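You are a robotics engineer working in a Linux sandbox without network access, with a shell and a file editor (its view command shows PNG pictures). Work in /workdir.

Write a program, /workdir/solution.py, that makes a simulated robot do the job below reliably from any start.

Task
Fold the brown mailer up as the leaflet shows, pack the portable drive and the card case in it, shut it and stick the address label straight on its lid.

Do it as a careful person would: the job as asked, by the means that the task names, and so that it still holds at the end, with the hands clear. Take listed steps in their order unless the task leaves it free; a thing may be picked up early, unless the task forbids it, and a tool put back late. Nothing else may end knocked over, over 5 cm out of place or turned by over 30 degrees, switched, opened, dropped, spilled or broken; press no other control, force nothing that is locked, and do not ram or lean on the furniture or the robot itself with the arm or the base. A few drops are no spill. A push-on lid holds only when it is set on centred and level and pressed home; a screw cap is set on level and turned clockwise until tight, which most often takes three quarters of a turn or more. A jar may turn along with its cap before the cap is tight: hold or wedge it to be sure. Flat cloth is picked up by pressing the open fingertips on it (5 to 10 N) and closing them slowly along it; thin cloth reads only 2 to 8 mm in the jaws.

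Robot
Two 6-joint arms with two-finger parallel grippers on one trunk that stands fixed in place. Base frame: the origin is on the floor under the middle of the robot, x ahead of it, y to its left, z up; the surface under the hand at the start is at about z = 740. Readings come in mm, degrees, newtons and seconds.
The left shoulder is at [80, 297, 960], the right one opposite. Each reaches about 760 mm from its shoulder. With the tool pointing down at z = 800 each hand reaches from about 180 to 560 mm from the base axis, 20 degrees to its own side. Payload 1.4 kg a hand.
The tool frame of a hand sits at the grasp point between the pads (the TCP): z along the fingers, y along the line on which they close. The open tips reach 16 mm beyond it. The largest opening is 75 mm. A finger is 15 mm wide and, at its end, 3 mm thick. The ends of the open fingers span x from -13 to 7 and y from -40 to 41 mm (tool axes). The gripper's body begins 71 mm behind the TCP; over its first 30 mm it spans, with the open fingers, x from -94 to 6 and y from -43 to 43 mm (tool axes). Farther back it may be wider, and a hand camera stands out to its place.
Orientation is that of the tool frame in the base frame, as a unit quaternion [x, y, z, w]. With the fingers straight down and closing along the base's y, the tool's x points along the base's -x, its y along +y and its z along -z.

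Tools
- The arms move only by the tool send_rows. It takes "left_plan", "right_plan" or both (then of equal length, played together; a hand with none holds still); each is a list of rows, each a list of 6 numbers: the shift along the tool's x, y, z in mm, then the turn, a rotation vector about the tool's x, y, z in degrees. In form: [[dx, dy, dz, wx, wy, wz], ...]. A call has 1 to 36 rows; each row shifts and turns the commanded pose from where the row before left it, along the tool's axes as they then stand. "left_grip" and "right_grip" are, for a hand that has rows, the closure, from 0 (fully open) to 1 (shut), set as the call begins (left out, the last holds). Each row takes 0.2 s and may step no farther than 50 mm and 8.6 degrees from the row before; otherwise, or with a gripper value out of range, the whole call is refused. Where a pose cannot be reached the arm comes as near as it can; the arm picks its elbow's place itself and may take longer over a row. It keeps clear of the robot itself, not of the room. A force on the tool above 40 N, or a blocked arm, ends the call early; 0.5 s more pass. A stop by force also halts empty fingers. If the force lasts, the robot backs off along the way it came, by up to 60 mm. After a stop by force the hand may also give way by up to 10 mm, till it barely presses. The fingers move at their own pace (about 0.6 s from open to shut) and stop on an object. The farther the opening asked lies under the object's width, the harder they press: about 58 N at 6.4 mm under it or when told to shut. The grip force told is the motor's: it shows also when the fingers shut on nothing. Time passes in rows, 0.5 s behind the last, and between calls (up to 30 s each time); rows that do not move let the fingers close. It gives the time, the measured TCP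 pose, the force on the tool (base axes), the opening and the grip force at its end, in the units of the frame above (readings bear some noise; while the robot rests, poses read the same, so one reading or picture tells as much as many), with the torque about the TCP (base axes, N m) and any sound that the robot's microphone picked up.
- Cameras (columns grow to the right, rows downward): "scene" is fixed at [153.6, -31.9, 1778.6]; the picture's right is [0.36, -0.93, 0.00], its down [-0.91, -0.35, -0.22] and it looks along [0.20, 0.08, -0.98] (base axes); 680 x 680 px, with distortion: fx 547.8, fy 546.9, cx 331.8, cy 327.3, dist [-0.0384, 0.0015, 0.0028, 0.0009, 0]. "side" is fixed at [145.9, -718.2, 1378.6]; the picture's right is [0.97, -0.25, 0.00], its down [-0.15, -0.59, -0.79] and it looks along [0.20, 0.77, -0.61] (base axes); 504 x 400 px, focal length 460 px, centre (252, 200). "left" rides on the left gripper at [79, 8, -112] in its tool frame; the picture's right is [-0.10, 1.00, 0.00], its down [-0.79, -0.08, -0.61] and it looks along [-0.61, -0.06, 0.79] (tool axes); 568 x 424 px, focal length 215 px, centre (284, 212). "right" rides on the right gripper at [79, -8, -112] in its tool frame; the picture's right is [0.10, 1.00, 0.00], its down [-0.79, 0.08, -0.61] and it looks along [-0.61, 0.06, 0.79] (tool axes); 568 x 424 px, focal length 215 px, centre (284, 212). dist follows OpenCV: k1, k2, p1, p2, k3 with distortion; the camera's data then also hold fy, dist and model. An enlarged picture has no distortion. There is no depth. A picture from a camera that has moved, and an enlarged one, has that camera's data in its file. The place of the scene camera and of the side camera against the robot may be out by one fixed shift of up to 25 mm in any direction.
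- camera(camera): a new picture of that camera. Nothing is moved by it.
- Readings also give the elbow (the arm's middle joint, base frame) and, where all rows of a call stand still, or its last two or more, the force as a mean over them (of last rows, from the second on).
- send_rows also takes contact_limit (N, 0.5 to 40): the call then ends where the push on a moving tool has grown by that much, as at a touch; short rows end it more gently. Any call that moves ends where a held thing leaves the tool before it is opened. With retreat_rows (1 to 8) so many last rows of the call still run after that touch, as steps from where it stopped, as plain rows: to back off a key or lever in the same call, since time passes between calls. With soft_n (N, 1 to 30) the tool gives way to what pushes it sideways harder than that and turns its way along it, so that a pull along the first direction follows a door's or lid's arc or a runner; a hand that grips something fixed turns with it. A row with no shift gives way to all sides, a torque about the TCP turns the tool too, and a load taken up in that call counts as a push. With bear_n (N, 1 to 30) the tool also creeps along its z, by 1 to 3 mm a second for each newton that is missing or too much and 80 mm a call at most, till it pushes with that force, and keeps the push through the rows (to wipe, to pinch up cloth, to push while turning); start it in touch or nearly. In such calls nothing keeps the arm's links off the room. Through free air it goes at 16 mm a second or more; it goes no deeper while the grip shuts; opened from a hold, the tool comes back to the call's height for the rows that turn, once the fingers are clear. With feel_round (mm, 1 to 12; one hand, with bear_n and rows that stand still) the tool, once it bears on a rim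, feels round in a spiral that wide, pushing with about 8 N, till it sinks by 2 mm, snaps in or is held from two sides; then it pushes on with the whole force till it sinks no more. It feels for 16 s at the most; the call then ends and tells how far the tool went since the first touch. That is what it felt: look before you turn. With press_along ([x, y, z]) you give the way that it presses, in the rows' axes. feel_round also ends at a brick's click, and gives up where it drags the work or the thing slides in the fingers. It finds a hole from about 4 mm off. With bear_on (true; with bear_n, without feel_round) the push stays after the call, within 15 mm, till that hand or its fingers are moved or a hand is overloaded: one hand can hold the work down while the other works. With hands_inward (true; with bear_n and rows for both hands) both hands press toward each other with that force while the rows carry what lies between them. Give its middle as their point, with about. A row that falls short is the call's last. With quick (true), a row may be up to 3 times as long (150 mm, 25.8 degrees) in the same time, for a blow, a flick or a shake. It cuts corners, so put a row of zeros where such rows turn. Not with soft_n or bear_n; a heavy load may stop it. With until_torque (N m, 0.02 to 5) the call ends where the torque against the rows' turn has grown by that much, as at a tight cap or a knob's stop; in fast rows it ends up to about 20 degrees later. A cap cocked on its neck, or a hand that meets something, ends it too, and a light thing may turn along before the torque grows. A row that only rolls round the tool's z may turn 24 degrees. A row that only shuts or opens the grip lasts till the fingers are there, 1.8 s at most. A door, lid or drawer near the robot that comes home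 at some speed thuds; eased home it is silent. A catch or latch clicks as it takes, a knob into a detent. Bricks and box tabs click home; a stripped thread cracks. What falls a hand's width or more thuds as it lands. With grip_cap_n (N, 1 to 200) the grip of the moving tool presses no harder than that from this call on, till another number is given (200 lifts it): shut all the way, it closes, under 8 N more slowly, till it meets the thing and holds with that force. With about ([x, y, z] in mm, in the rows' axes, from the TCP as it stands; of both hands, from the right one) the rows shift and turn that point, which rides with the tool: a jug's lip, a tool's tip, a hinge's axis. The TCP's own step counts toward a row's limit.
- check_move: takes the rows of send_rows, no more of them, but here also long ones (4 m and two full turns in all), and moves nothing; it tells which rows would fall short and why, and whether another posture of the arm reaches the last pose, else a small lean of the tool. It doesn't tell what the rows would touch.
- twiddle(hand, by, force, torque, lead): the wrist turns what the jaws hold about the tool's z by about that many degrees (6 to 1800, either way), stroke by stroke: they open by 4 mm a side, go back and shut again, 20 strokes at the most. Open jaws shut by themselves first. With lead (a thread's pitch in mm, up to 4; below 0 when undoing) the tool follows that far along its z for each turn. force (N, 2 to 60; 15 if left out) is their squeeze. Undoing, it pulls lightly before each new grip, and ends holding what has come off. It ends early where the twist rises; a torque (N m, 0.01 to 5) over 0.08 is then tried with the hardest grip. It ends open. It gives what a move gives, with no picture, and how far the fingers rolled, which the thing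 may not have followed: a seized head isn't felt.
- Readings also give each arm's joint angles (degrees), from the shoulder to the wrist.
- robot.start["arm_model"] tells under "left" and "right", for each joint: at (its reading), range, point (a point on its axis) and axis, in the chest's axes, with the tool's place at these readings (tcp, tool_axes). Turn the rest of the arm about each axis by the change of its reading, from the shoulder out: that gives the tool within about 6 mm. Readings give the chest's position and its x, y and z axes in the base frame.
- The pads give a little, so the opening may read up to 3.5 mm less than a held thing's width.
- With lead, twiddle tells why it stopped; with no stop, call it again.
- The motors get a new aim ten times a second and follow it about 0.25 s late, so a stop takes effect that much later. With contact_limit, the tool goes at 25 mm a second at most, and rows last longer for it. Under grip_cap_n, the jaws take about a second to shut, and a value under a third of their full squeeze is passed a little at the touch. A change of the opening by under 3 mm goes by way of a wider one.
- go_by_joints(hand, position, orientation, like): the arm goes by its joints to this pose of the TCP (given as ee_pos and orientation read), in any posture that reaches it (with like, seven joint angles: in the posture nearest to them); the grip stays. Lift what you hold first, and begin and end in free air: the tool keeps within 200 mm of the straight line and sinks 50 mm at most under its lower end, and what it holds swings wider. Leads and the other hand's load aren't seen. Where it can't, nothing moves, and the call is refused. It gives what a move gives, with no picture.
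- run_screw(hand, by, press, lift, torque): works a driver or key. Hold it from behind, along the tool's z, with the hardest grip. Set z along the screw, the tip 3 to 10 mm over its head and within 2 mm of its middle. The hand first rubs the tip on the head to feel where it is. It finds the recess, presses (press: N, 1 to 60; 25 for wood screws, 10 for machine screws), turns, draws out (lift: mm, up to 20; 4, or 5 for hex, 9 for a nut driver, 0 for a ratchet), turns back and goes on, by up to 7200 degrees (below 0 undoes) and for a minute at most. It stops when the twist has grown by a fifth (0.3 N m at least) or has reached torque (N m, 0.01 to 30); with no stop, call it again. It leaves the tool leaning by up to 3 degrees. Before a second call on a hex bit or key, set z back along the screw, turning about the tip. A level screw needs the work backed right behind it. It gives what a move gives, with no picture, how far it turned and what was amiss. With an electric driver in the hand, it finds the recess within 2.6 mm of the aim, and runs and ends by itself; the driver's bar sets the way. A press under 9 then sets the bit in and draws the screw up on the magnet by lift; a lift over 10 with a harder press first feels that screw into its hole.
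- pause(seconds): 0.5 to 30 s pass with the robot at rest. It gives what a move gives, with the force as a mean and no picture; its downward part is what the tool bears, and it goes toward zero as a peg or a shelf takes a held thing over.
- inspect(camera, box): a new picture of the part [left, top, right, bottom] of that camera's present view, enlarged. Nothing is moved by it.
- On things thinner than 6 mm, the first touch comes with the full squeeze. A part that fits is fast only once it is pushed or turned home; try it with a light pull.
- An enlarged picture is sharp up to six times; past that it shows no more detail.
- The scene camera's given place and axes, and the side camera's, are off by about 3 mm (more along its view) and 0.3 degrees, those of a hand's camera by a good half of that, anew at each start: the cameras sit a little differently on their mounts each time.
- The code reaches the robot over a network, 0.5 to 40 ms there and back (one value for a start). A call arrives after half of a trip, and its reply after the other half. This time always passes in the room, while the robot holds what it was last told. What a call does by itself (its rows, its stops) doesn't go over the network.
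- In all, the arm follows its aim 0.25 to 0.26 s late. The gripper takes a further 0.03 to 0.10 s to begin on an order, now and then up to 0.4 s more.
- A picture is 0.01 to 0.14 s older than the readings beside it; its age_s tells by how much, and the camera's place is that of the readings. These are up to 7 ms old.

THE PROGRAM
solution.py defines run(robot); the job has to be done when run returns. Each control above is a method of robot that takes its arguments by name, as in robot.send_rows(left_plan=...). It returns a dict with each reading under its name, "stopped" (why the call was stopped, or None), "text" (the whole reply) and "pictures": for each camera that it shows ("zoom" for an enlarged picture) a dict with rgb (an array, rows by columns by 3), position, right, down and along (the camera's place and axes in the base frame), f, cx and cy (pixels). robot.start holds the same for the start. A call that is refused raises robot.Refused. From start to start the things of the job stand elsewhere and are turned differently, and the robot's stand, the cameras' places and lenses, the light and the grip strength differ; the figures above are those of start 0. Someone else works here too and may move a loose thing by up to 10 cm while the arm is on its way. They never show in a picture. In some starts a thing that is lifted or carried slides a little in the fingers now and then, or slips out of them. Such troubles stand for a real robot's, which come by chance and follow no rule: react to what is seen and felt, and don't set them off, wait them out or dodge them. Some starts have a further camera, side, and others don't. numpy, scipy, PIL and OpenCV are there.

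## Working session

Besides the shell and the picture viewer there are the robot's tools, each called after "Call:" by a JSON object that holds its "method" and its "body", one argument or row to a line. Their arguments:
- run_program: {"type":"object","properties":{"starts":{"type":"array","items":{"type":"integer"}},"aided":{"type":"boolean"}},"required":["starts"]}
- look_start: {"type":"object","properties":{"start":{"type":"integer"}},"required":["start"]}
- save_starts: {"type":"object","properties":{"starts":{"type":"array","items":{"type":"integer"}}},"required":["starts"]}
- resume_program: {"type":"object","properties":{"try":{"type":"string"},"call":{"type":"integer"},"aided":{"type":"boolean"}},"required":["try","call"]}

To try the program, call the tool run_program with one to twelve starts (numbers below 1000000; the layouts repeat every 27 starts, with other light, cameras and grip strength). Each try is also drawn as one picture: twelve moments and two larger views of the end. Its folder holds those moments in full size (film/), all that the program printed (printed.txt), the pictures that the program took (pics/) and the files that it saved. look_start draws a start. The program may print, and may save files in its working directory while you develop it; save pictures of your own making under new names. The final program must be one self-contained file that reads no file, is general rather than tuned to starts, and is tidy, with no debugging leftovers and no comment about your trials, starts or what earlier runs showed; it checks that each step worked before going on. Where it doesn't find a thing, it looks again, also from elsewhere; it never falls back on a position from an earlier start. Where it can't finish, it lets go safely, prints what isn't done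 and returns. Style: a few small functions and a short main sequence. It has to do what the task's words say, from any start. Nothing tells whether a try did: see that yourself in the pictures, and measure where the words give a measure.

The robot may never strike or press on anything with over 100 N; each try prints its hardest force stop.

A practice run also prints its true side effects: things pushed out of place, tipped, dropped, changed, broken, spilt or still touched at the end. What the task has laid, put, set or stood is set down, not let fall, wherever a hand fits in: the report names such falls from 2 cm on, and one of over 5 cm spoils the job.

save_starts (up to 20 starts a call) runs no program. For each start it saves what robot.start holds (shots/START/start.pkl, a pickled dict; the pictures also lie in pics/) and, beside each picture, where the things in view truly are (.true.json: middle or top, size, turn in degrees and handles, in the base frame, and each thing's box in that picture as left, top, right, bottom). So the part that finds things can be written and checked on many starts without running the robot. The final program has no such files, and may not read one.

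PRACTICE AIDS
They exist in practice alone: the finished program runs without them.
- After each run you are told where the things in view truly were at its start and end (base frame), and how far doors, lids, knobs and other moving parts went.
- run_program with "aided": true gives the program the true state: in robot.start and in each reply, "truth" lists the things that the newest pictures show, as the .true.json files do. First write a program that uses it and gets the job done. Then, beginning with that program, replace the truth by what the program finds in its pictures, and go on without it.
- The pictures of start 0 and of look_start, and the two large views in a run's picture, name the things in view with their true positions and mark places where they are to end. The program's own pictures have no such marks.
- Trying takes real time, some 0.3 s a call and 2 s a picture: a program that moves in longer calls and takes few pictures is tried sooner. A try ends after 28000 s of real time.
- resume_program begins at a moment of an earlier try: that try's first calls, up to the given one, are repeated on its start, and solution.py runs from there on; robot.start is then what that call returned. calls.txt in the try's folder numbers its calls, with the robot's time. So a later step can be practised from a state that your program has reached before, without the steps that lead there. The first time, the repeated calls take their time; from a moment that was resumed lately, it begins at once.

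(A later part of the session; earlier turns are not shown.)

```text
truly, at the end (base frame, mm): brown mailer middle [491.0, -29.0, 741.0], turned -80.0 degrees; portable drive middle [504.0, -50.0, 752.0], turned -169.0 degrees; card case middle [491.0, 5.0, 751.0], turned 10.0 degrees; address label middle [495.0, -47.0, 805.0], turned -81.0 degrees; brown mailer right wall top middle [508.0, -122.0, 805.0], turned to 79.9 degrees (shut 90.0, open 0.0); brown mailer left wall top middle [474.0, 65.0, 805.0], turned to 81.3 degrees (shut 90.0, open 0.0); brown mailer right front ear middle [471.0, -129.0, 774.0], turned to 89.5 degrees (shut 90.0, open 0.0); brown mailer right outer wall middle [509.0, -126.0, 773.0], turned to 89.6 degrees (shut 90.0, open 0.0); brown mailer right inner wall middle [507.0, -119.0, 775.0], turned to 99.4 degrees (shut 90.0, open 0.0); brown mailer left outer wall middle [473.0, 68.0, 773.0], turned to 89.6 degrees (shut 90.0, open 0.0); brown mailer left back ear middle [507.0, 71.0, 771.0], turned to 89.6 degrees (shut 90.0, open 0.0); brown mailer right lid wing middle [506.0, -110.0, 779.0], turned to 100.6 degrees (shut 90.0, open 0.0); brown mailer left inner wall middle [475.0, 61.0, 775.0], turned to 98.0 degrees (shut 90.0, open 0.0); brown mailer left lid wing middle [476.0, 52.0, 779.0], turned to 101.1 degrees (shut 90.0, open 0.0); brown mailer left front ear middle [437.0, 58.0, 774.0], turned to 89.5 degrees (shut 90.0, open 0.0); brown mailer right back ear middle [541.0, -116.0, 771.0], turned to 89.6 degrees (shut 90.0, open 0.0)
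truly, parts that move: brown mailer right outer wall turns from 90 (shut) to 0 (open) degrees: 0 at the start, -1.5 to 91.4 on the way, 89.6 at the end; brown mailer right wall top turns from 90 (shut) to 0 (open) degrees: 0 at the start, -2.7 to 82.5 on the way, 79.9 at the end; brown mailer right inner wall turns from 90 (shut) to 0 (open) degrees: 0 at the start, 0 to 122.2 on the way, 99.4 at the end; brown mailer right back ear turns from 90 (shut) to 0 (open) degrees: 0 at the start, -13.8 to 139.5 on the way, 89.6 at the end; brown mailer right front ear turns from 90 (shut) to 0 (open) degrees: -0 at the start, -14.8 to 136.4 on the way, 89.5 at the end; brown mailer back wall turns from 90 (shut) to 0 (open) degrees: -0 at the start, -0.3 to 100.5 on the way, 91.2 at the end; brown mailer front wall turns from 90 (shut) to 0 (open) degrees: 0 at the start, 0 to 142 on the way, 84.2 at the end; brown mailer right lid wing turns from 90 (shut) to 0 (open) degrees: 0 at the start, 0 to 169.6 on the way, 100.6 at the end

start 220: the program ran to its end; ended at 1593 s after 1011 calls; force stops 0; side effects: none; picture: runs/093_start220/film.png
truly, at the start (base frame, mm): brown mailer middle [378.0, -70.0, 741.0], turned -84.0 degrees; portable drive middle [368.0, 294.0, 749.0], turned -139.0 degrees; brown mailer inside top [382.0, -70.0, 743.0], turned -84.0 degrees; card case middle [547.0, 204.0, 748.0], turned -45.0 degrees; address label middle [530.0, -338.0, 815.0], turned -78.0 degrees; brown mailer left inner wall middle [358.0, 128.0, 741.0], turned to 0.0 degrees (shut 90.0, open 0.0); brown mailer left wall top middle [362.0, 94.0, 741.0], turned to 0.0 degrees (shut 90.0, open 0.0); brown mailer left outer wall middle [365.0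, 59.0, 741.0], turned to 0.0 degrees (shut 90.0, open 0.0); brown mailer left front ear middle [275.0, 43.0, 741.0], turned to -0.0 degrees (shut 90.0, open 0.0); brown mailer left back ear middle [457.0, 61.0, 741.0], turned to 0.0 degrees (shut 90.0, open 0.0); brown mailer right front ear middle [299.0, -201.0, 741.0], turned to -0.0 degrees (shut 90.0, open 0.0); brown mailer front wall middle [286.0, -79.0, 741.0], turned to 0.0 degrees (shut 90.0, open 0.0); brown mailer right outer wall middle [391.0, -199.0, 741.0], turned to 0.0 degrees (shut 90.0, open 0.0); brown mailer right wall top middle [394.0, -234.0, 741.0], turned to 0.0 degrees (shut 90.0, open 0.0); brown mailer right inner wall middle [398.0, -268.0, 741.0], turned to 0.0 degrees (shut 90.0, open 0.0); brown mailer back wall middle [471.0, -61.0, 741.0], turned to -0.0 degrees (shut 90.0, open 0.0)
truly, at the end (base frame, mm): brown mailer middle [490.0, -24.0, 741.0], turned -79.0 degrees; portable drive middle [502.0, -46.0, 752.0], turned -168.0 degrees; brown mailer inside top [494.0, -23.0, 743.0], turned -79.0 degrees; card case middle [487.0, 10.0, 751.0], turned 10.0 degrees; address label middle [494.0, -41.0, 804.0], turned -79.0 degrees; label feeder middle [567.0, -331.0, 777.0], turned -78.0 degrees; brown mailer right wall top middle [509.0, -117.0, 805.0], turned to 84.1 degrees (shut 90.0, open 0.0); brown mailer left wall top middle [472.0, 70.0, 805.0], turned to 87.4 degrees (shut 90.0, open 0.0); brown mailer right front ear middle [472.0, -124.0, 774.0], turned to 89.5 degrees (shut 90.0, open 0.0); brown mailer right outer wall middle [509.0, -120.0, 773.0], turned to 89.6 degrees (shut 90.0, open 0.0); brown mailer left outer wall middle [471.0, 73.0, 773.0], turned to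 89.6 degrees (shut 90.0, open 0.0); brown mailer right inner wall middle [508.0, -113.0, 774.0], turned to 95.2 degrees (shut 90.0, open 0.0); brown mailer left back ear middle [504.0, 76.0, 771.0], turned to 89.6 degrees (shut 90.0, open 0.0); brown mailer right lid wing middle [506.0, -105.0, 779.0], turned to 100.2 degrees (shut 90.0, open 0.0); brown mailer left inner wall middle [472.0, 66.0, 774.0], turned to 91.9 degrees (shut 90.0, open 0.0); brown mailer left lid wing middle [474.0, 58.0, 779.0], turned to 99.5 degrees (shut 90.0, open 0.0)
truly, parts that move: brown mailer left inner wall turns from 90 (shut) to 0 (open) degrees: 0 at the start, -0.1 to 107.9 on the way, 91.9 at the end; brown mailer left wall top turns from 90 (shut) to 0 (open) degrees: 0 at the start, -5 to 89.6 on the way, 87.4 at the end; brown mailer left outer wall turns from 90 (shut) to 0 (open) degrees: 0 at the start, -0.1 to 90.4 on the way, 89.6 at the end; brown mailer left front ear turns from 90 (shut) to 0 (open) degrees: -0 at the start, -25.6 to 138.8 on the way, 89.5 at the end; brown mailer left back ear turns from 90 (shut) to 0 (open) degrees: 0 at the start, -16.3 to 135.8 on the way, 89.6 at the end; brown mailer right front ear turns from 90 (shut) to 0 (open) degrees: -0 at the start, -25.6 to 138.8 on the way, 89.5 at the end; brown mailer front wall turns from 90 (shut) to 0 (open) degrees: 0 at the start, 0 to 145.5 on the way, 84.4 at the end; brown mailer right outer wall turns from 90 (shut) to 0 (open) degrees: 0 at the start, -2.3 to 90.6 on the way, 89.6 at the end

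start 224: the program ran to its end; ended at 1587 s after 985 calls; force stops 0; side effects: none; picture: runs/093_start224/film.png
truly, at the start (base frame, mm): brown mailer middle [425.0, -101.0, 741.0], turned -115.0 degrees; portable drive middle [513.0, 216.0, 749.0], turned -132.0 degrees; brown mailer inside top [429.0, -103.0, 743.0], turned -115.0 degrees; card case middle [627.0, 162.0, 748.0], turned -90.0 degrees; address label middle [444.0, -459.0, 815.0], turned -61.0 degrees; brown mailer right front ear middle [290.0, -173.0, 741.0], turned to -0.0 degrees (shut 90.0, open 0.0); brown mailer right outer wall middle [370.0, -219.0, 741.0], turned to 0.0 degrees (shut 90.0, open 0.0); brown mailer right wall top middle [355.0, -250.0, 741.0], turned to 0.0 degrees (shut 90.0, open 0.0); brown mailer right inner wall middle [340.0, -281.0, 741.0], turned to 0.0 degrees (shut 90.0, open 0.0); brown mailer front wall middle [342.0, -61.0, 741.0], turned to 0.0 degrees (shut 90.0, open 0.0); brown mailer right back ear middle [456.0, -251.0, 741.0], turned to 0.0 degrees (shut 90.0, open 0.0); brown mailer back wall middle [510.0, -141.0, 741.0], turned to -0.0 degrees (shut 90.0, open 0.0); brown mailer left front ear middle [395.0, 49.0, 741.0], turned to -0.0 degrees (shut 90.0, open 0.0); brown mailer left outer wall middle [481.0, 16.0, 741.0], turned to 0.0 degrees (shut 90.0, open 0.0); brown mailer right lid wing middle [546.0, -280.0, 741.0], turned to 0.0 degrees (shut 90.0, open 0.0); label feeder middle [478.0, -441.0, 777.0], turned -61.0 degrees
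truly, at the end (base frame, mm): brown mailer middle [493.0, -28.0, 741.0], turned -80.0 degrees; portable drive middle [504.0, -52.0, 752.0], turned -169.0 degrees; brown mailer inside top [497.0, -27.0, 743.0], turned -80.0 degrees; card case middle [490.0, 6.0, 751.0], turned 10.0 degrees; address label middle [499.0, -43.0, 804.0], turned -79.0 degrees; brown mailer right wall top middle [510.0, -121.0, 805.0], turned to 78.4 degrees (shut 90.0, open 0.0); brown mailer left wall top middle [476.0, 66.0, 805.0], turned to 81.9 degrees (shut 90.0, open 0.0); brown mailer right front ear middle [473.0, -128.0, 774.0], turned to 89.5 degrees (shut 90.0, open 0.0); brown mailer right outer wall middle [510.0, -125.0, 773.0], turned to 89.7 degrees (shut 90.0, open 0.0); brown mailer left outer wall middle [475.0, 69.0, 773.0], turned to 89.6 degrees (shut 90.0, open 0.0); brown mailer right inner wall middle [509.0, -118.0, 775.0], turned to 100.8 degrees (shut 90.0, open 0.0); brown mailer left back ear middle [508.0, 72.0, 771.0], turned to 89.6 degrees (shut 90.0, open 0.0); brown mailer right lid wing middle [508.0, -109.0, 779.0], turned to 101.4 degrees (shut 90.0, open 0.0); brown mailer left inner wall middle [476.0, 62.0, 774.0], turned to 97.4 degrees (shut 90.0, open 0.0); brown mailer left lid wing middle [478.0, 54.0, 779.0], turned to 100.5 degrees (shut 90.0, open 0.0); brown mailer left front ear middle [439.0, 59.0, 774.0], turned to 89.5 degrees (shut 90.0, open 0.0)
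truly, parts that move: brown mailer right front ear turns from 90 (shut) to 0 (open) degrees: -0 at the start, -19.3 to 135.3 on the way, 89.5 at the end; brown mailer right outer wall turns from 90 (shut) to 0 (open) degrees: 0 at the start, -1 to 91.9 on the way, 89.7 at the end; brown mailer right wall top turns from 90 (shut) to 0 (open) degrees: 0 at the start, -2.9 to 80.9 on the way, 78.4 at the end; brown mailer right inner wall turns from 90 (shut) to 0 (open) degrees: 0 at the start, 0 to 120.1 on the way, 100.8 at the end; brown mailer front wall turns from 90 (shut) to 0 (open) degrees: 0 at the start, 0 to 143.2 on the way, 84.2 at the end; brown mailer right back ear turns from 90 (shut) to 0 (open) degrees: 0 at the start, -12.7 to 138.2 on the way, 89.6 at the end; brown mailer back wall turns from 90 (shut) to 0 (open) degrees: -0 at the start, -0.3 to 99.8 on the way, 91.1 at the end; brown mailer left front ear turns from 90 (shut) to 0 (open) degrees: -0 at the start, -19.3 to 134.9 on the way, 89.5 at the end

start 227: the program ran to its end; ended at 262 s after 254 calls; force stops 0; side effects: none; picture: runs/093_start227/film.png
truly, at the start (base frame, mm): brown mailer middle [416.0, -71.0, 741.0], turned -68.0 degrees; portable drive middle [424.0, 233.0, 749.0], turned 61.0 degrees; brown mailer inside top [420.0, -69.0, 743.0], turned -68.0 degrees; card case middle [323.0, 293.0, 748.0], turned 60.0 degrees; address label middle [595.0, -437.0, 815.0], turned -61.0 degrees; brown mailer front wall middle [330.0, -105.0, 741.0], turned to 0.0 degrees (shut 90.0, open 0.0); brown mailer right front ear middle [376.0, -218.0, 741.0], turned to -0.0 degrees (shut 90.0, open 0.0); brown mailer left front ear middle [286.0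, 9.0, 741.0], turned to -0.0 degrees (shut 90.0, open 0.0); brown mailer left inner wall middle [343.0, 114.0, 741.0], turned to 0.0 degrees (shut 90.0, open 0.0); brown mailer right outer wall middle [464.0, -192.0, 741.0], turned to 0.0 degrees (shut 90.0, open 0.0); brown mailer left wall top middle [355.0, 82.0, 741.0], turned to 0.0 degrees (shut 90.0, open 0.0); brown mailer left outer wall middle [368.0, 50.0, 741.0], turned to 0.0 degrees (shut 90.0, open 0.0); brown mailer right wall top middle [477.0, -224.0, 741.0], turned to 0.0 degrees (shut 90.0, open 0.0); brown mailer back wall middle [503.0, -36.0, 741.0], turned to -0.0 degrees (shut 90.0, open 0.0); brown mailer right inner wall middle [490.0, -256.0, 741.0], turned to 0.0 degrees (shut 90.0, open 0.0); brown mailer right back ear middle [547.0, -151.0, 741.0], turned to 0.0 degrees (shut 90.0, open 0.0)
truly, at the end (base frame, mm): brown mailer middle [442.0, -33.0, 742.0], turned -84.0 degrees; portable drive middle [566.0, 349.0, 749.0], turned 0.0 degrees; brown mailer inside top [446.0, -32.0, 743.0], turned -84.0 degrees; card case middle [556.0, 277.0, 748.0], turned 0.0 degrees; address label middle [595.0, -437.0, 815.0], turned -61.0 degrees; brown mailer right inner wall middle [463.0, -231.0, 742.0], turned to -0.0 degrees (shut 90.0, open 0.0); brown mailer left inner wall middle [420.0, 165.0, 742.0], turned to 0.0 degrees (shut 90.0, open 0.0); brown mailer right wall top middle [460.0, -197.0, 742.0], turned to 0.4 degrees (shut 90.0, open 0.0); brown mailer left wall top middle [424.0, 131.0, 742.0], turned to 0.5 degrees (shut 90.0, open 0.0); brown mailer right outer wall middle [456.0, -162.0, 741.0], turned to -0.0 degrees (shut 90.0, open 0.0); brown mailer left outer wall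 middle [428.0, 96.0, 741.0], turned to -0.0 degrees (shut 90.0, open 0.0); brown mailer left back ear middle [520.0, 99.0, 742.0], turned to 0.2 degrees (shut 90.0, open 0.0); brown mailer right front ear middle [364.0, -164.0, 742.0], turned to 0.0 degrees (shut 90.0, open 0.0); label feeder middle [628.0, -418.0, 777.0], turned -61.0 degrees; brown mailer right back ear middle [546.0, -145.0, 742.0], turned to 0.0 degrees (shut 90.0, open 0.0); brown mailer left front ear middle [337.0, 79.0, 742.0], turned to 0.0 degrees (shut 90.0, open 0.0)
truly, parts that move: brown mailer front wall turns from 90 (shut) to 0 (open) degrees: 0 at the start, 0 to 0.1 on the way, 0 at the end; brown mailer right front ear turns from 90 (shut) to 0 (open) degrees: -0 at the start, -0 to -0 on the way, 0 at the end; brown mailer left front ear turns from 90 (shut) to 0 (open) degrees: -0 at the start, -0 to -0 on the way, 0 at the end; brown mailer left inner wall turns from 90 (shut) to 0 (open) degrees: 0 at the start, 0 to 0 on the way, 0 at the end; brown mailer right outer wall turns from 90 (shut) to 0 (open) degrees: 0 at the start, -0.1 to 0 on the way, -0 at the end; brown mailer left wall top turns from 90 (shut) to 0 (open) degrees: 0 at the start, 0 to 0.5 on the way, 0.5 at the end; brown mailer left outer wall turns from 90 (shut) to 0 (open) degrees: 0 at the start, -0.1 to 0 on the way, -0 at the end; brown mailer right wall top turns from 90 (shut) to 0 (open) degrees: 0 at the start, 0 to 0.4 on the way, 0.4 at the end
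Stopped, as the mailer cannot be slid to where there is room. Not done: raising the front and back walls, turning the ears in, closing the side walls, packing, folding the lid's flap and wings, shutting the lid, laying the label on the lid, pressing the label on

start 230: the program ran to its end; ended at 1525 s after 962 calls; force stops 0; side effects: none; picture: runs/093_start230/film.png
truly, at the start (base frame, mm): brown mailer middle [462.0, -17.0, 741.0], turned -87.0 degrees; portable drive middle [465.0, 260.0, 749.0], turned 18.0 degrees; brown mailer inside top [466.0, -17.0, 743.0], turned -87.0 degrees; card case middle [666.0, 205.0, 748.0], turned -58.0 degrees; address label middle [607.0, -422.0, 815.0], turned -118.0 degrees; brown mailer right front ear middle [377.0, -144.0, 741.0], turned to -0.0 degrees (shut 90.0, open 0.0); brown mailer right outer wall middle [469.0, -147.0, 741.0], turned to 0.0 degrees (shut 90.0, open 0.0); brown mailer right wall top middle [471.0, -182.0, 741.0], turned to 0.0 degrees (shut 90.0, open 0.0); brown mailer right inner wall middle [473.0, -216.0, 741.0], turned to 0.0 degrees (shut 90.0, open 0.0); brown mailer front wall middle [369.0, -22.0, 741.0], turned to 0.0 degrees (shut 90.0, open 0.0); brown mailer right back ear middle [560.0, -134.0, 741.0], turned to 0.0 degrees (shut 90.0, open 0.0); brown mailer back wall middle [555.0, -12.0, 741.0], turned to -0.0 degrees (shut 90.0, open 0.0); brown mailer left front ear middle [364.0, 100.0, 741.0], turned to -0.0 degrees (shut 90.0, open 0.0); brown mailer left outer wall middle [455.0, 113.0, 741.0], turned to 0.0 degrees (shut 90.0, open 0.0); brown mailer right lid wing middle [653.0, -117.0, 741.0], turned to 0.0 degrees (shut 90.0, open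 0.0); brown mailer left wall top middle [453.0, 148.0, 741.0], turned to 0.0 degrees (shut 90.0, open 0.0)
truly, at the end (base frame, mm): brown mailer middle [491.0, -27.0, 741.0], turned -79.0 degrees; portable drive middle [507.0, -48.0, 752.0], turned 12.0 degrees; brown mailer inside top [495.0, -27.0, 743.0], turned -79.0 degrees; card case middle [491.0, 7.0, 751.0], turned 8.0 degrees; address label middle [499.0, -46.0, 805.0], turned -80.0 degrees; brown mailer right wall top middle [509.0, -121.0, 805.0], turned to 80.4 degrees (shut 90.0, open 0.0); brown mailer left wall top middle [473.0, 66.0, 805.0], turned to 81.3 degrees (shut 90.0, open 0.0); brown mailer right front ear middle [473.0, -128.0, 774.0], turned to 89.5 degrees (shut 90.0, open 0.0); brown mailer right outer wall middle [510.0, -124.0, 773.0], turned to 89.6 degrees (shut 90.0, open 0.0); brown mailer left outer wall middle [473.0, 69.0, 773.0], turned to 89.6 degrees (shut 90.0, open 0.0); brown mailer right inner wall middle [508.0, -117.0, 775.0], turned to 98.9 degrees (shut 90.0, open 0.0); brown mailer left back ear middle [506.0, 72.0, 771.0], turned to 89.6 degrees (shut 90.0, open 0.0); brown mailer left inner wall middle [474.0, 62.0, 775.0], turned to 98.0 degrees (shut 90.0, open 0.0); brown mailer right lid wing middle [507.0, -108.0, 779.0], turned to 101.5 degrees (shut 90.0, open 0.0); brown mailer left lid wing middle [476.0, 54.0, 779.0], turned to 101.6 degrees (shut 90.0, open 0.0); brown mailer left front ear middle [437.0, 59.0, 774.0], turned to 89.5 degrees (shut 90.0, open 0.0)
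truly, parts that move: brown mailer right front ear turns from 90 (shut) to 0 (open) degrees: -0 at the start, -27.9 to 139.4 on the way, 89.5 at the end; brown mailer right outer wall turns from 90 (shut) to 0 (open) degrees: 0 at the start, -0.4 to 91.5 on the way, 89.6 at the end; brown mailer right wall top turns from 90 (shut) to 0 (open) degrees: 0 at the start, -3.1 to 82.6 on the way, 80.4 at the end; brown mailer right inner wall turns from 90 (shut) to 0 (open) degrees: 0 at the start, 0 to 120.4 on the way, 98.9 at the end; brown mailer front wall turns from 90 (shut) to 0 (open) degrees: 0 at the start, -0.1 to 146.7 on the way, 84.1 at the end; brown mailer right back ear turns from 90 (shut) to 0 (open) degrees: 0 at the start, -14 to 136.4 on the way, 89.6 at the end; brown mailer back wall turns from 90 (shut) to 0 (open) degrees: -0 at the start, -0.1 to 99.2 on the way, 91.2 at the end; brown mailer left front ear turns from 90 (shut) to 0 (open) degrees: -0 at the start, -27.9 to 136.3 on the way, 89.5 at the end

start 233: the program ran to its end; ended at 1546 s after 994 calls; force stops 0; side effects: none; picture: runs/093_start233/film.png
truly, at the start (base frame, mm): brown mailer middle [377.0, -102.0, 741.0], turned -80.0 degrees; portable drive middle [297.0, 257.0, 749.0], turned 34.0 degrees; brown mailer inside top [381.0, -101.0, 743.0], turned -80.0 degrees; card case middle [523.0, 148.0, 748.0], turned 61.0 degrees; address label middle [476.0, -432.0, 815.0], turned -92.0 degrees; brown mailer right front ear middle [309.0, -239.0, 741.0], turned to -0.0 degrees (shut 90.0, open 0.0); brown mailer right outer wall middle [400.0, -230.0, 741.0], turned to 0.0 degrees (shut 90.0, open 0.0); brown mailer right wall top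 middle [406.0, -264.0, 741.0], turned to 0.0 degrees (shut 90.0, open 0.0); brown mailer front wall middle [286.0, -119.0, 741.0], turned to 0.0 degrees (shut 90.0, open 0.0); brown mailer right inner wall middle [413.0, -298.0, 741.0], turned to 0.0 degrees (shut 90.0, open 0.0); brown mailer left front ear middle [265.0, 2.0, 741.0], turned to -0.0 degrees (shut 90.0, open 0.0); brown mailer right back ear middle [489.0, -206.0, 741.0], turned to 0.0 degrees (shut 90.0, open 0.0); brown mailer left wall top middle [347.0, 60.0, 741.0], turned to 0.0 degrees (shut 90.0, open 0.0); brown mailer left inner wall middle [341.0, 94.0, 741.0], turned to 0.0 degrees (shut 90.0, open 0.0); brown mailer left outer wall middle [354.0, 26.0, 741.0], turned to 0.0 degrees (shut 90.0, open 0.0); brown mailer back wall middle [469.0, -85.0, 741.0], turned to 0.0 degrees (shut 90.0, open 0.0)
truly, at the end (base frame, mm): brown mailer middle [492.0, -29.0, 741.0], turned -79.0 degrees; portable drive middle [506.0, -52.0, 752.0], turned 12.0 degrees; brown mailer inside top [496.0, -29.0, 743.0], turned -79.0 degrees; address label middle [494.0, -49.0, 804.0], turned -80.0 degrees; brown mailer right wall top middle [510.0, -123.0, 805.0], turned to 86.3 degrees (shut 90.0, open 0.0); brown mailer left wall top middle [473.0, 64.0, 805.0], turned to 88.1 degrees (shut 90.0, open 0.0); brown mailer right front ear middle [474.0, -130.0, 774.0], turned to 89.5 degrees (shut 90.0, open 0.0); brown mailer right outer wall middle [511.0, -126.0, 773.0], turned to 89.6 degrees (shut 90.0, open 0.0); brown mailer left outer wall middle [473.0, 67.0, 773.0], turned to 89.6 degrees (shut 90.0, open 0.0); brown mailer left back ear middle [506.0, 70.0, 771.0], turned to 89.6 degrees (shut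 90.0, open 0.0); brown mailer right inner wall middle [509.0, -119.0, 774.0], turned to 93.0 degrees (shut 90.0, open 0.0); brown mailer left inner wall middle [474.0, 60.0, 774.0], turned to 91.2 degrees (shut 90.0, open 0.0); brown mailer right lid wing middle [508.0, -111.0, 779.0], turned to 100.2 degrees (shut 90.0, open 0.0); brown mailer left lid wing middle [476.0, 52.0, 779.0], turned to 101.0 degrees (shut 90.0, open 0.0); brown mailer left front ear middle [437.0, 57.0, 774.0], turned to 89.5 degrees (shut 90.0, open 0.0); brown mailer right back ear middle [543.0, -116.0, 771.0], turned to 89.6 degrees (shut 90.0, open 0.0)
truly, parts that move: brown mailer right front ear turns from 90 (shut) to 0 (open) degrees: -0 at the start, -18.1 to 136.3 on the way, 89.5 at the end; brown mailer right outer wall turns from 90 (shut) to 0 (open) degrees: 0 at the start, -0.2 to 91.6 on the way, 89.6 at the end; brown mailer right wall top turns from 90 (shut) to 0 (open) degrees: 0 at the start, -0.4 to 89.3 on the way, 86.3 at the end; brown mailer front wall turns from 90 (shut) to 0 (open) degrees: 0 at the start, 0 to 142.8 on the way, 84.4 at the end; brown mailer right inner wall turns from 90 (shut) to 0 (open) degrees: 0 at the start, 0 to 119.1 on the way, 93 at the end; brown mailer left front ear turns from 90 (shut) to 0 (open) degrees: -0 at the start, -18.1 to 137.6 on the way, 89.5 at the end; brown mailer right back ear turns from 90 (shut) to 0 (open) degrees: 0 at the start, -13.6 to 135.7 on the way, 89.6 at the end; brown mailer left wall top turns from 90 (shut) to 0 (open) degrees: 0 at the start, -1.1 to 91 on the way, 88.1 at the end

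start 236: the program ran to its end; ended at 1573 s after 988 calls; force stops 1, the hardest at 40 N; side effects: none; picture: runs/093_start236/film.png
truly, at the start (base frame, mm): brown mailer middle [412.0, -22.0, 741.0], turned -77.0 degrees; portable drive middle [405.0, 276.0, 749.0], turned 18.0 degrees; brown mailer inside top [416.0, -21.0, 743.0], turned -77.0 degrees; card case middle [615.0, 345.0, 748.0], turned -71.0 degrees; address label middle [522.0, -383.0, 815.0], turned -91.0 degrees; brown mailer left inner wall middle [367.0, 172.0, 741.0], turned to 0.0 degrees (shut 90.0, open 0.0); brown mailer front wall middle [322.0, -43.0, 741.0], turned to 0.0 degrees (shut 90.0, open 0.0); brown mailer left wall top middle [375.0, 139.0, 741.0], turned to 0.0 degrees (shut 90.0, open 0.0); brown mailer right front ear middle [351.0, -162.0, 741.0], turned to -0.0 degrees (shut 90.0, open 0.0); brown mailer left outer wall middle [383.0, 105.0, 741.0], turned to 0.0 degrees (shut 90.0, open 0.0); brown mailer left front ear middle [295.0, 76.0, 741.0], turned to -0.0 degrees (shut 90.0, open 0.0); brown mailer right outer wall middle [442.0, -148.0, 741.0], turned to 0.0 degrees (shut 90.0, open 0.0); brown mailer left back ear middle [474.0, 118.0, 741.0], turned to 0.0 degrees (shut 90.0, open 0.0); brown mailer right wall top middle [450.0, -182.0, 741.0], turned to 0.0 degrees (shut 90.0, open 0.0); brown mailer right inner wall middle [458.0, -216.0, 741.0], turned to 0.0 degrees (shut 90.0, open 0.0); brown mailer back wall middle [503.0, -1.0, 741.0], turned to -0.0 degrees (shut 90.0, open 0.0)
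truly, at the end (base frame, mm): brown mailer middle [492.0, -24.0, 741.0], turned -78.0 degrees; portable drive middle [508.0, -47.0, 752.0], turned 12.0 degrees; brown mailer inside top [496.0, -23.0, 743.0], turned -78.0 degrees; card case middle [489.0, 8.0, 751.0], turned 10.0 degrees; address label middle [495.0, -42.0, 804.0], turned -78.0 degrees; brown mailer right wall top middle [511.0, -117.0, 805.0], turned to 80.0 degrees (shut 90.0, open 0.0); brown mailer left wall top middle [473.0, 69.0, 805.0], turned to 79.2 degrees (shut 90.0, open 0.0); brown mailer right front ear middle [475.0, -125.0, 774.0], turned to 89.5 degrees (shut 90.0, open 0.0); brown mailer right outer wall middle [512.0, -120.0, 773.0], turned to 89.6 degrees (shut 90.0, open 0.0); brown mailer left outer wall middle [472.0, 72.0, 773.0], turned to 89.7 degrees (shut 90.0, open 0.0); brown mailer right inner wall middle [510.0, -114.0, 775.0], turned to 99.3 degrees (shut 90.0, open 0.0); brown mailer left back ear middle [505.0, 76.0, 771.0], turned to 89.6 degrees (shut 90.0, open 0.0); brown mailer left inner wall middle [473.0, 66.0, 775.0], turned to 100.1 degrees (shut 90.0, open 0.0); brown mailer right lid wing middle [509.0, -105.0, 779.0], turned to 101.5 degrees (shut 90.0, open 0.0); label feeder middle [560.0, -384.0, 777.0], turned -91.0 degrees; brown mailer left lid wing middle [476.0, 56.0, 779.0], turned to 102.2 degrees (shut 90.0, open 0.0)
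truly, parts that move: brown mailer left inner wall turns from 90 (shut) to 0 (open) degrees: 0 at the start, -0.1 to 112.2 on the way, 100.1 at the end; brown mailer front wall turns from 90 (shut) to 0 (open) degrees: 0 at the start, 0 to 144.8 on the way, 84 at the end; brown mailer left wall top turns from 90 (shut) to 0 (open) degrees: 0 at the start, -5.1 to 88 on the way, 79.2 at the end; brown mailer right front ear turns from 90 (shut) to 0 (open) degrees: -0 at the start, -23.5 to 136.2 on the way, 89.5 at the end; brown mailer left outer wall turns from 90 (shut) to 0 (open) degrees: 0 at the start, -0.1 to 90.4 on the way, 89.7 at the end; brown mailer left front ear turns from 90 (shut) to 0 (open) degrees: -0 at the start, -23.5 to 137.8 on the way, 89.5 at the end; brown mailer right outer wall turns from 90 (shut) to 0 (open) degrees: 0 at the start, -2.8 to 91.8 on the way, 89.6 at the end; brown mailer left back ear turns from 90 (shut) to 0 (open) degrees: 0 at the start, -13.3 to 139.1 on the way, 89.6 at the end
```

```bash
cd /workdir && cat runs/093_start227/printed.txt | head -30; for s in 240 223 239 222 217 219 220 224 230 233 236; do echo "-- $s: $(cat runs/093_start$s/printed.txt | tr '\n' '|' | cut -c1-400)"; done; ls runs/093_start227 runs/093_start227/pics | head -120 | tr '\n' ' '; cat seq.py
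```

```text
Stopped, as the mailer cannot be slid to where there is room. Not done: raising the front and back walls, turning the ears in, closing the side walls, packing, folding the lid's flap and wings, shutting the lid, laying the label on the lid, pressing the label on
-- 240: 
-- 223: 
-- 239: 
-- 222: 
-- 217: 
-- 219: 
-- 220: 
-- 224: 
-- 230: 
-- 233: 
-- 236: 
runs/093_start227: calls.txt film film.png pics printed.txt solution.py  runs/093_start227/pics: 000_left.json 000_left.png 000_right.json 000_right.png 000_scene.json 000_scene.png 000_side.json 000_side.png 002_scene.json 002_scene.png 006_left.json 006_left.png 007_zoom.json 007_zoom.png 009_left.json 009_left.png 010_zoom.json 010_zoom.png 013_left.json 013_left.png 014_zoom.json 014_zoom.png 016_left.json 016_left.png 017_zoom.json 017_zoom.png 021_right.json 021_right.png 022_zoom.json 022_zoom.png 025_right.json 025_right.png 026_zoom.json 026_zoom.png 028_right.json 028_right.png 029_zoom.json 029_zoom.png 032_right.json 032_right.png 033_zoom.json 033_zoom.png 035_left.json 035_left.png 036_right.json 036_right.png 037_zoom.json 037_zoom.png 040_scene.json 040_scene.png 042_scene.json 042_scene.png 044_scene.json 044_scene.png 046_scene.json 046_scene.png 047_right.json 047_right.png 049_left.json 049_left.png 052_left.json 052_left.png 075_left.json 075_left.png 077_left.json 077_left.png 080_left.json 080_left.png 082_left.json 082_left.png 104_left.json 104_left.png 107_left.json 107_left.png 109_left.json 109_left.png 110_right.json 110_right.png 111_zoom.json 111_zoom.png 150_left.json 150_left.png 151_right.json 151_right.png 152_zoom.json 152_zoom.png 193_left.json 193_left.png 194_right.json 194_right.png 195_zoom.json 195_zoom.png 238_left.json 238_left.png 239_right.json 239_right.png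 240_zoom.json 240_zoom.png 279_left.json 279_left.png 280_right.json 280_right.png 281_zoom.json 281_zoom.png """seq.py RUN:START kind from to cols width [every]: montage of the program's pictures"""
import sys,glob,cv2,numpy as np,re
r,s=sys.argv[1].split(':'); d='/workdir/runs/%03d_start%s'%(int(r),s)
num=lambda f:int(re.match(r'\d+',f.split('/')[-1])[0])
fs=[f for f in sorted(glob.glob(d+'/pics/*.png'),key=num) if re.search(sys.argv[2],f.split('/')[-1]) and int(sys.argv[3])<=num(f)<=int(sys.argv[4])][::int((sys.argv+[1])[7])]
cols,W=int(sys.argv[5]),int(sys.argv[6]); ims=[]
for f in fs:
    i=cv2.imread(f).astype(np.float32); i=np.clip(i*115/i.mean(),0,255).astype(np.uint8)
    i=cv2.resize(i,None,fx=W/i.shape[1],fy=W/i.shape[1],interpolation=cv2.INTER_AREA); cv2.putText(i,f.split('/')[-1][:-4],(3,14),0,0.45,(0,255,255),1); ims.append(i)
rows=[ims[k:k+cols] for k in range(0,len(ims),cols)]
cv2.imwrite('/workdir/m.png',np.vstack([np.hstack([np.pad(i,((0,max(j.shape[0] for j in r)-i.shape[0]),(0,0),(0,0))) for i in r]+[np.zeros((max(j.shape[0] for j in r),W*(cols-len(r)),3),np.uint8)]) for r in rows]))
print(len(fs))
```

View /workdir/runs/093_start227/film.png

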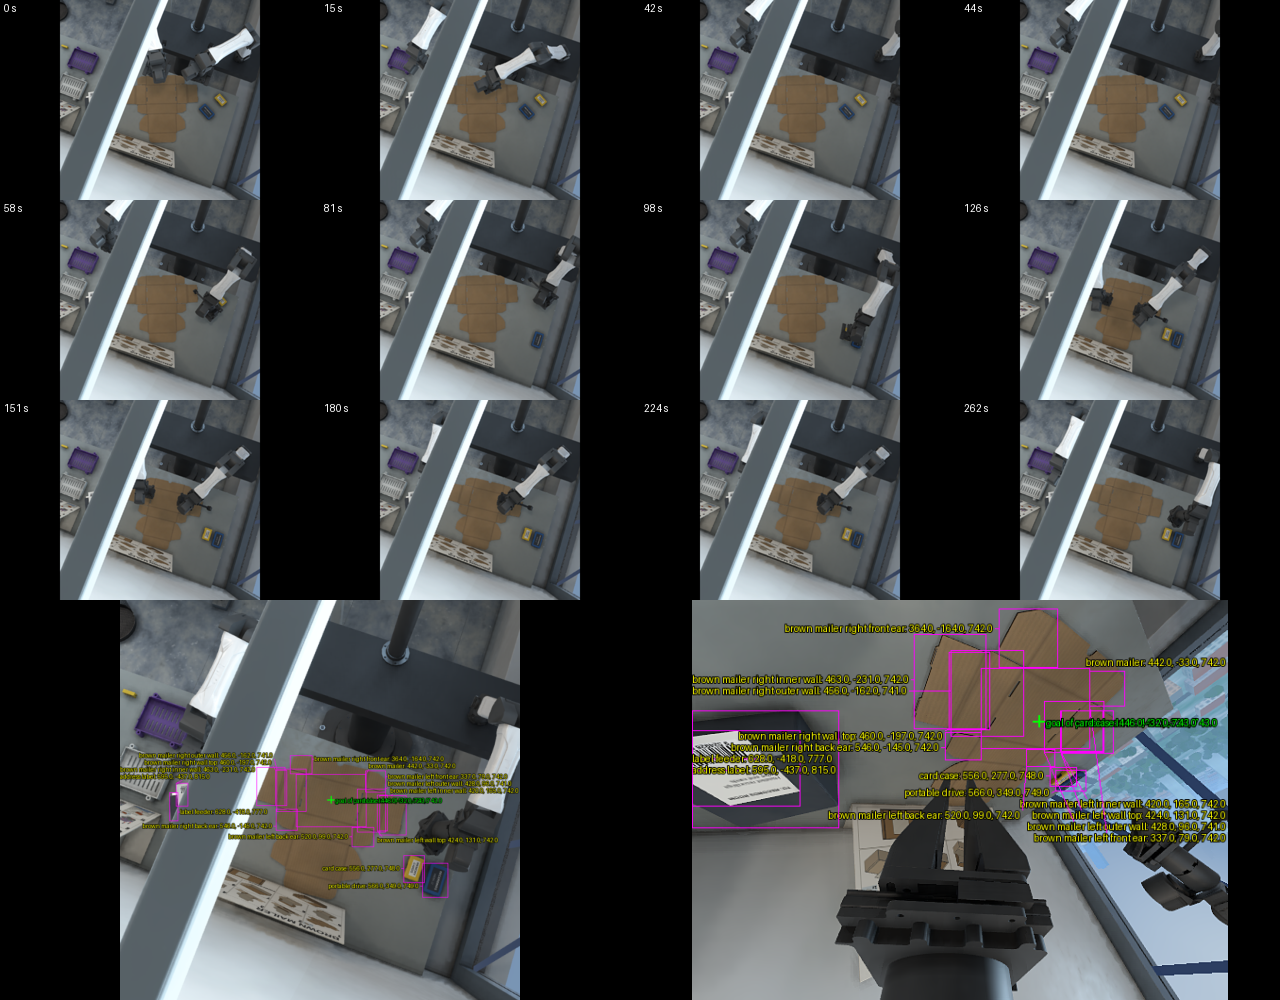

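```bash
cd /workdir && sed -n 100,290p runs/093_start227/calls.txt | cut -c1-170 | head -120; python3 seq.py 093:227 'zoom|left|right' 109 281 3 420
```

```text
100 105.3 s send_rows
101 106.0 s send_rows
102 106.8 s send_rows
103 107.5 s send_rows
104 108.3 s send_rows
105 112.2 s send_rows
106 113.1 s send_rows
107 113.9 s send_rows
108 114.6 s send_rows
109 115.3 s send_rows
110 116.1 s send_rows
111 116.8 s send_rows
112 117.5 s send_rows
113 119.3 s send_rows
114 122.0 s send_rows
115 123.2 s send_rows
116 124.1 s send_rows
117 124.8 s send_rows
118 125.6 s send_rows
119 126.3 s send_rows
120 127.0 s send_rows
121 127.8 s send_rows
122 128.5 s send_rows
123 129.2 s send_rows
124 130.2 s send_rows
125 131.3 s send_rows
126 132.5 s send_rows
127 133.6 s send_rows
128 134.7 s send_rows
129 137.5 s send_rows
130 137.5 s camera
131 137.5 s camera
132 137.6 s inspect
133 141.5 s send_rows
134 142.4 s send_rows
135 143.1 s send_rows
136 143.9 s send_rows
137 144.6 s send_rows
138 145.3 s send_rows
139 146.1 s send_rows
140 146.8 s send_rows
141 147.5 s send_rows
142 151.1 s send_rows
143 152.0 s send_rows
144 152.8 s send_rows
145 153.5 s send_rows
146 154.2 s send_rows
147 154.9 s send_rows
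148 155.7 s send_rows
149 156.5 s send_rows
150 157.5 s send_rows
151 159.2 s send_rows
152 160.4 s send_rows
153 161.5 s send_rows
154 162.3 s send_rows
155 163.1 s send_rows
156 163.8 s send_rows
157 164.5 s send_rows
158 165.3 s send_rows
159 166.0 s send_rows
160 166.7 s send_rows
161 167.5 s send_rows
162 168.2 s send_rows
163 169.1 s send_rows
164 170.3 s send_rows
165 171.4 s send_rows
166 172.6 s send_rows
167 173.7 s send_rows
168 176.4 s send_rows
169 176.5 s camera
170 176.5 s camera
171 176.5 s inspect
172 180.4 s send_rows
173 181.4 s send_rows
174 182.1 s send_rows
175 182.9 s send_rows
176 183.6 s send_rows
177 184.3 s send_rows
178 185.1 s send_rows
179 185.8 s send_rows
180 186.5 s send_rows
181 187.2 s send_rows
182 190.8 s send_rows
183 191.7 s send_rows
184 192.4 s send_rows
185 193.2 s send_rows
186 193.9 s send_rows
187 194.8 s send_rows
188 195.5 s send_rows
189 196.2 s send_rows
190 197.1 s send_rows
191 197.8 s send_rows
192 199.5 s send_rows
193 200.7 s send_rows
194 201.6 s send_rows
195 202.4 s send_rows
196 203.1 s send_rows
197 203.8 s send_rows
198 204.6 s send_rows
199 205.3 s send_rows
200 206.1 s send_rows
201 206.8 s send_rows
202 207.5 s send_rows
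203 208.2 s send_rows
204 209.6 s send_rows
205 210.7 s send_rows
206 211.9 s send_rows
207 213.0 s send_rows
208 214.1 s send_rows
209 217.1 s send_rows
210 217.1 s camera
211 217.1 s camera
212 217.2 s inspect
213 221.1 s send_rows
214 222.0 s send_rows
215 222.8 s send_rows
216 223.5 s send_rows
217 224.2 s send_rows
218 225.0 s send_rows
219 225.7 s send_rows
15
```

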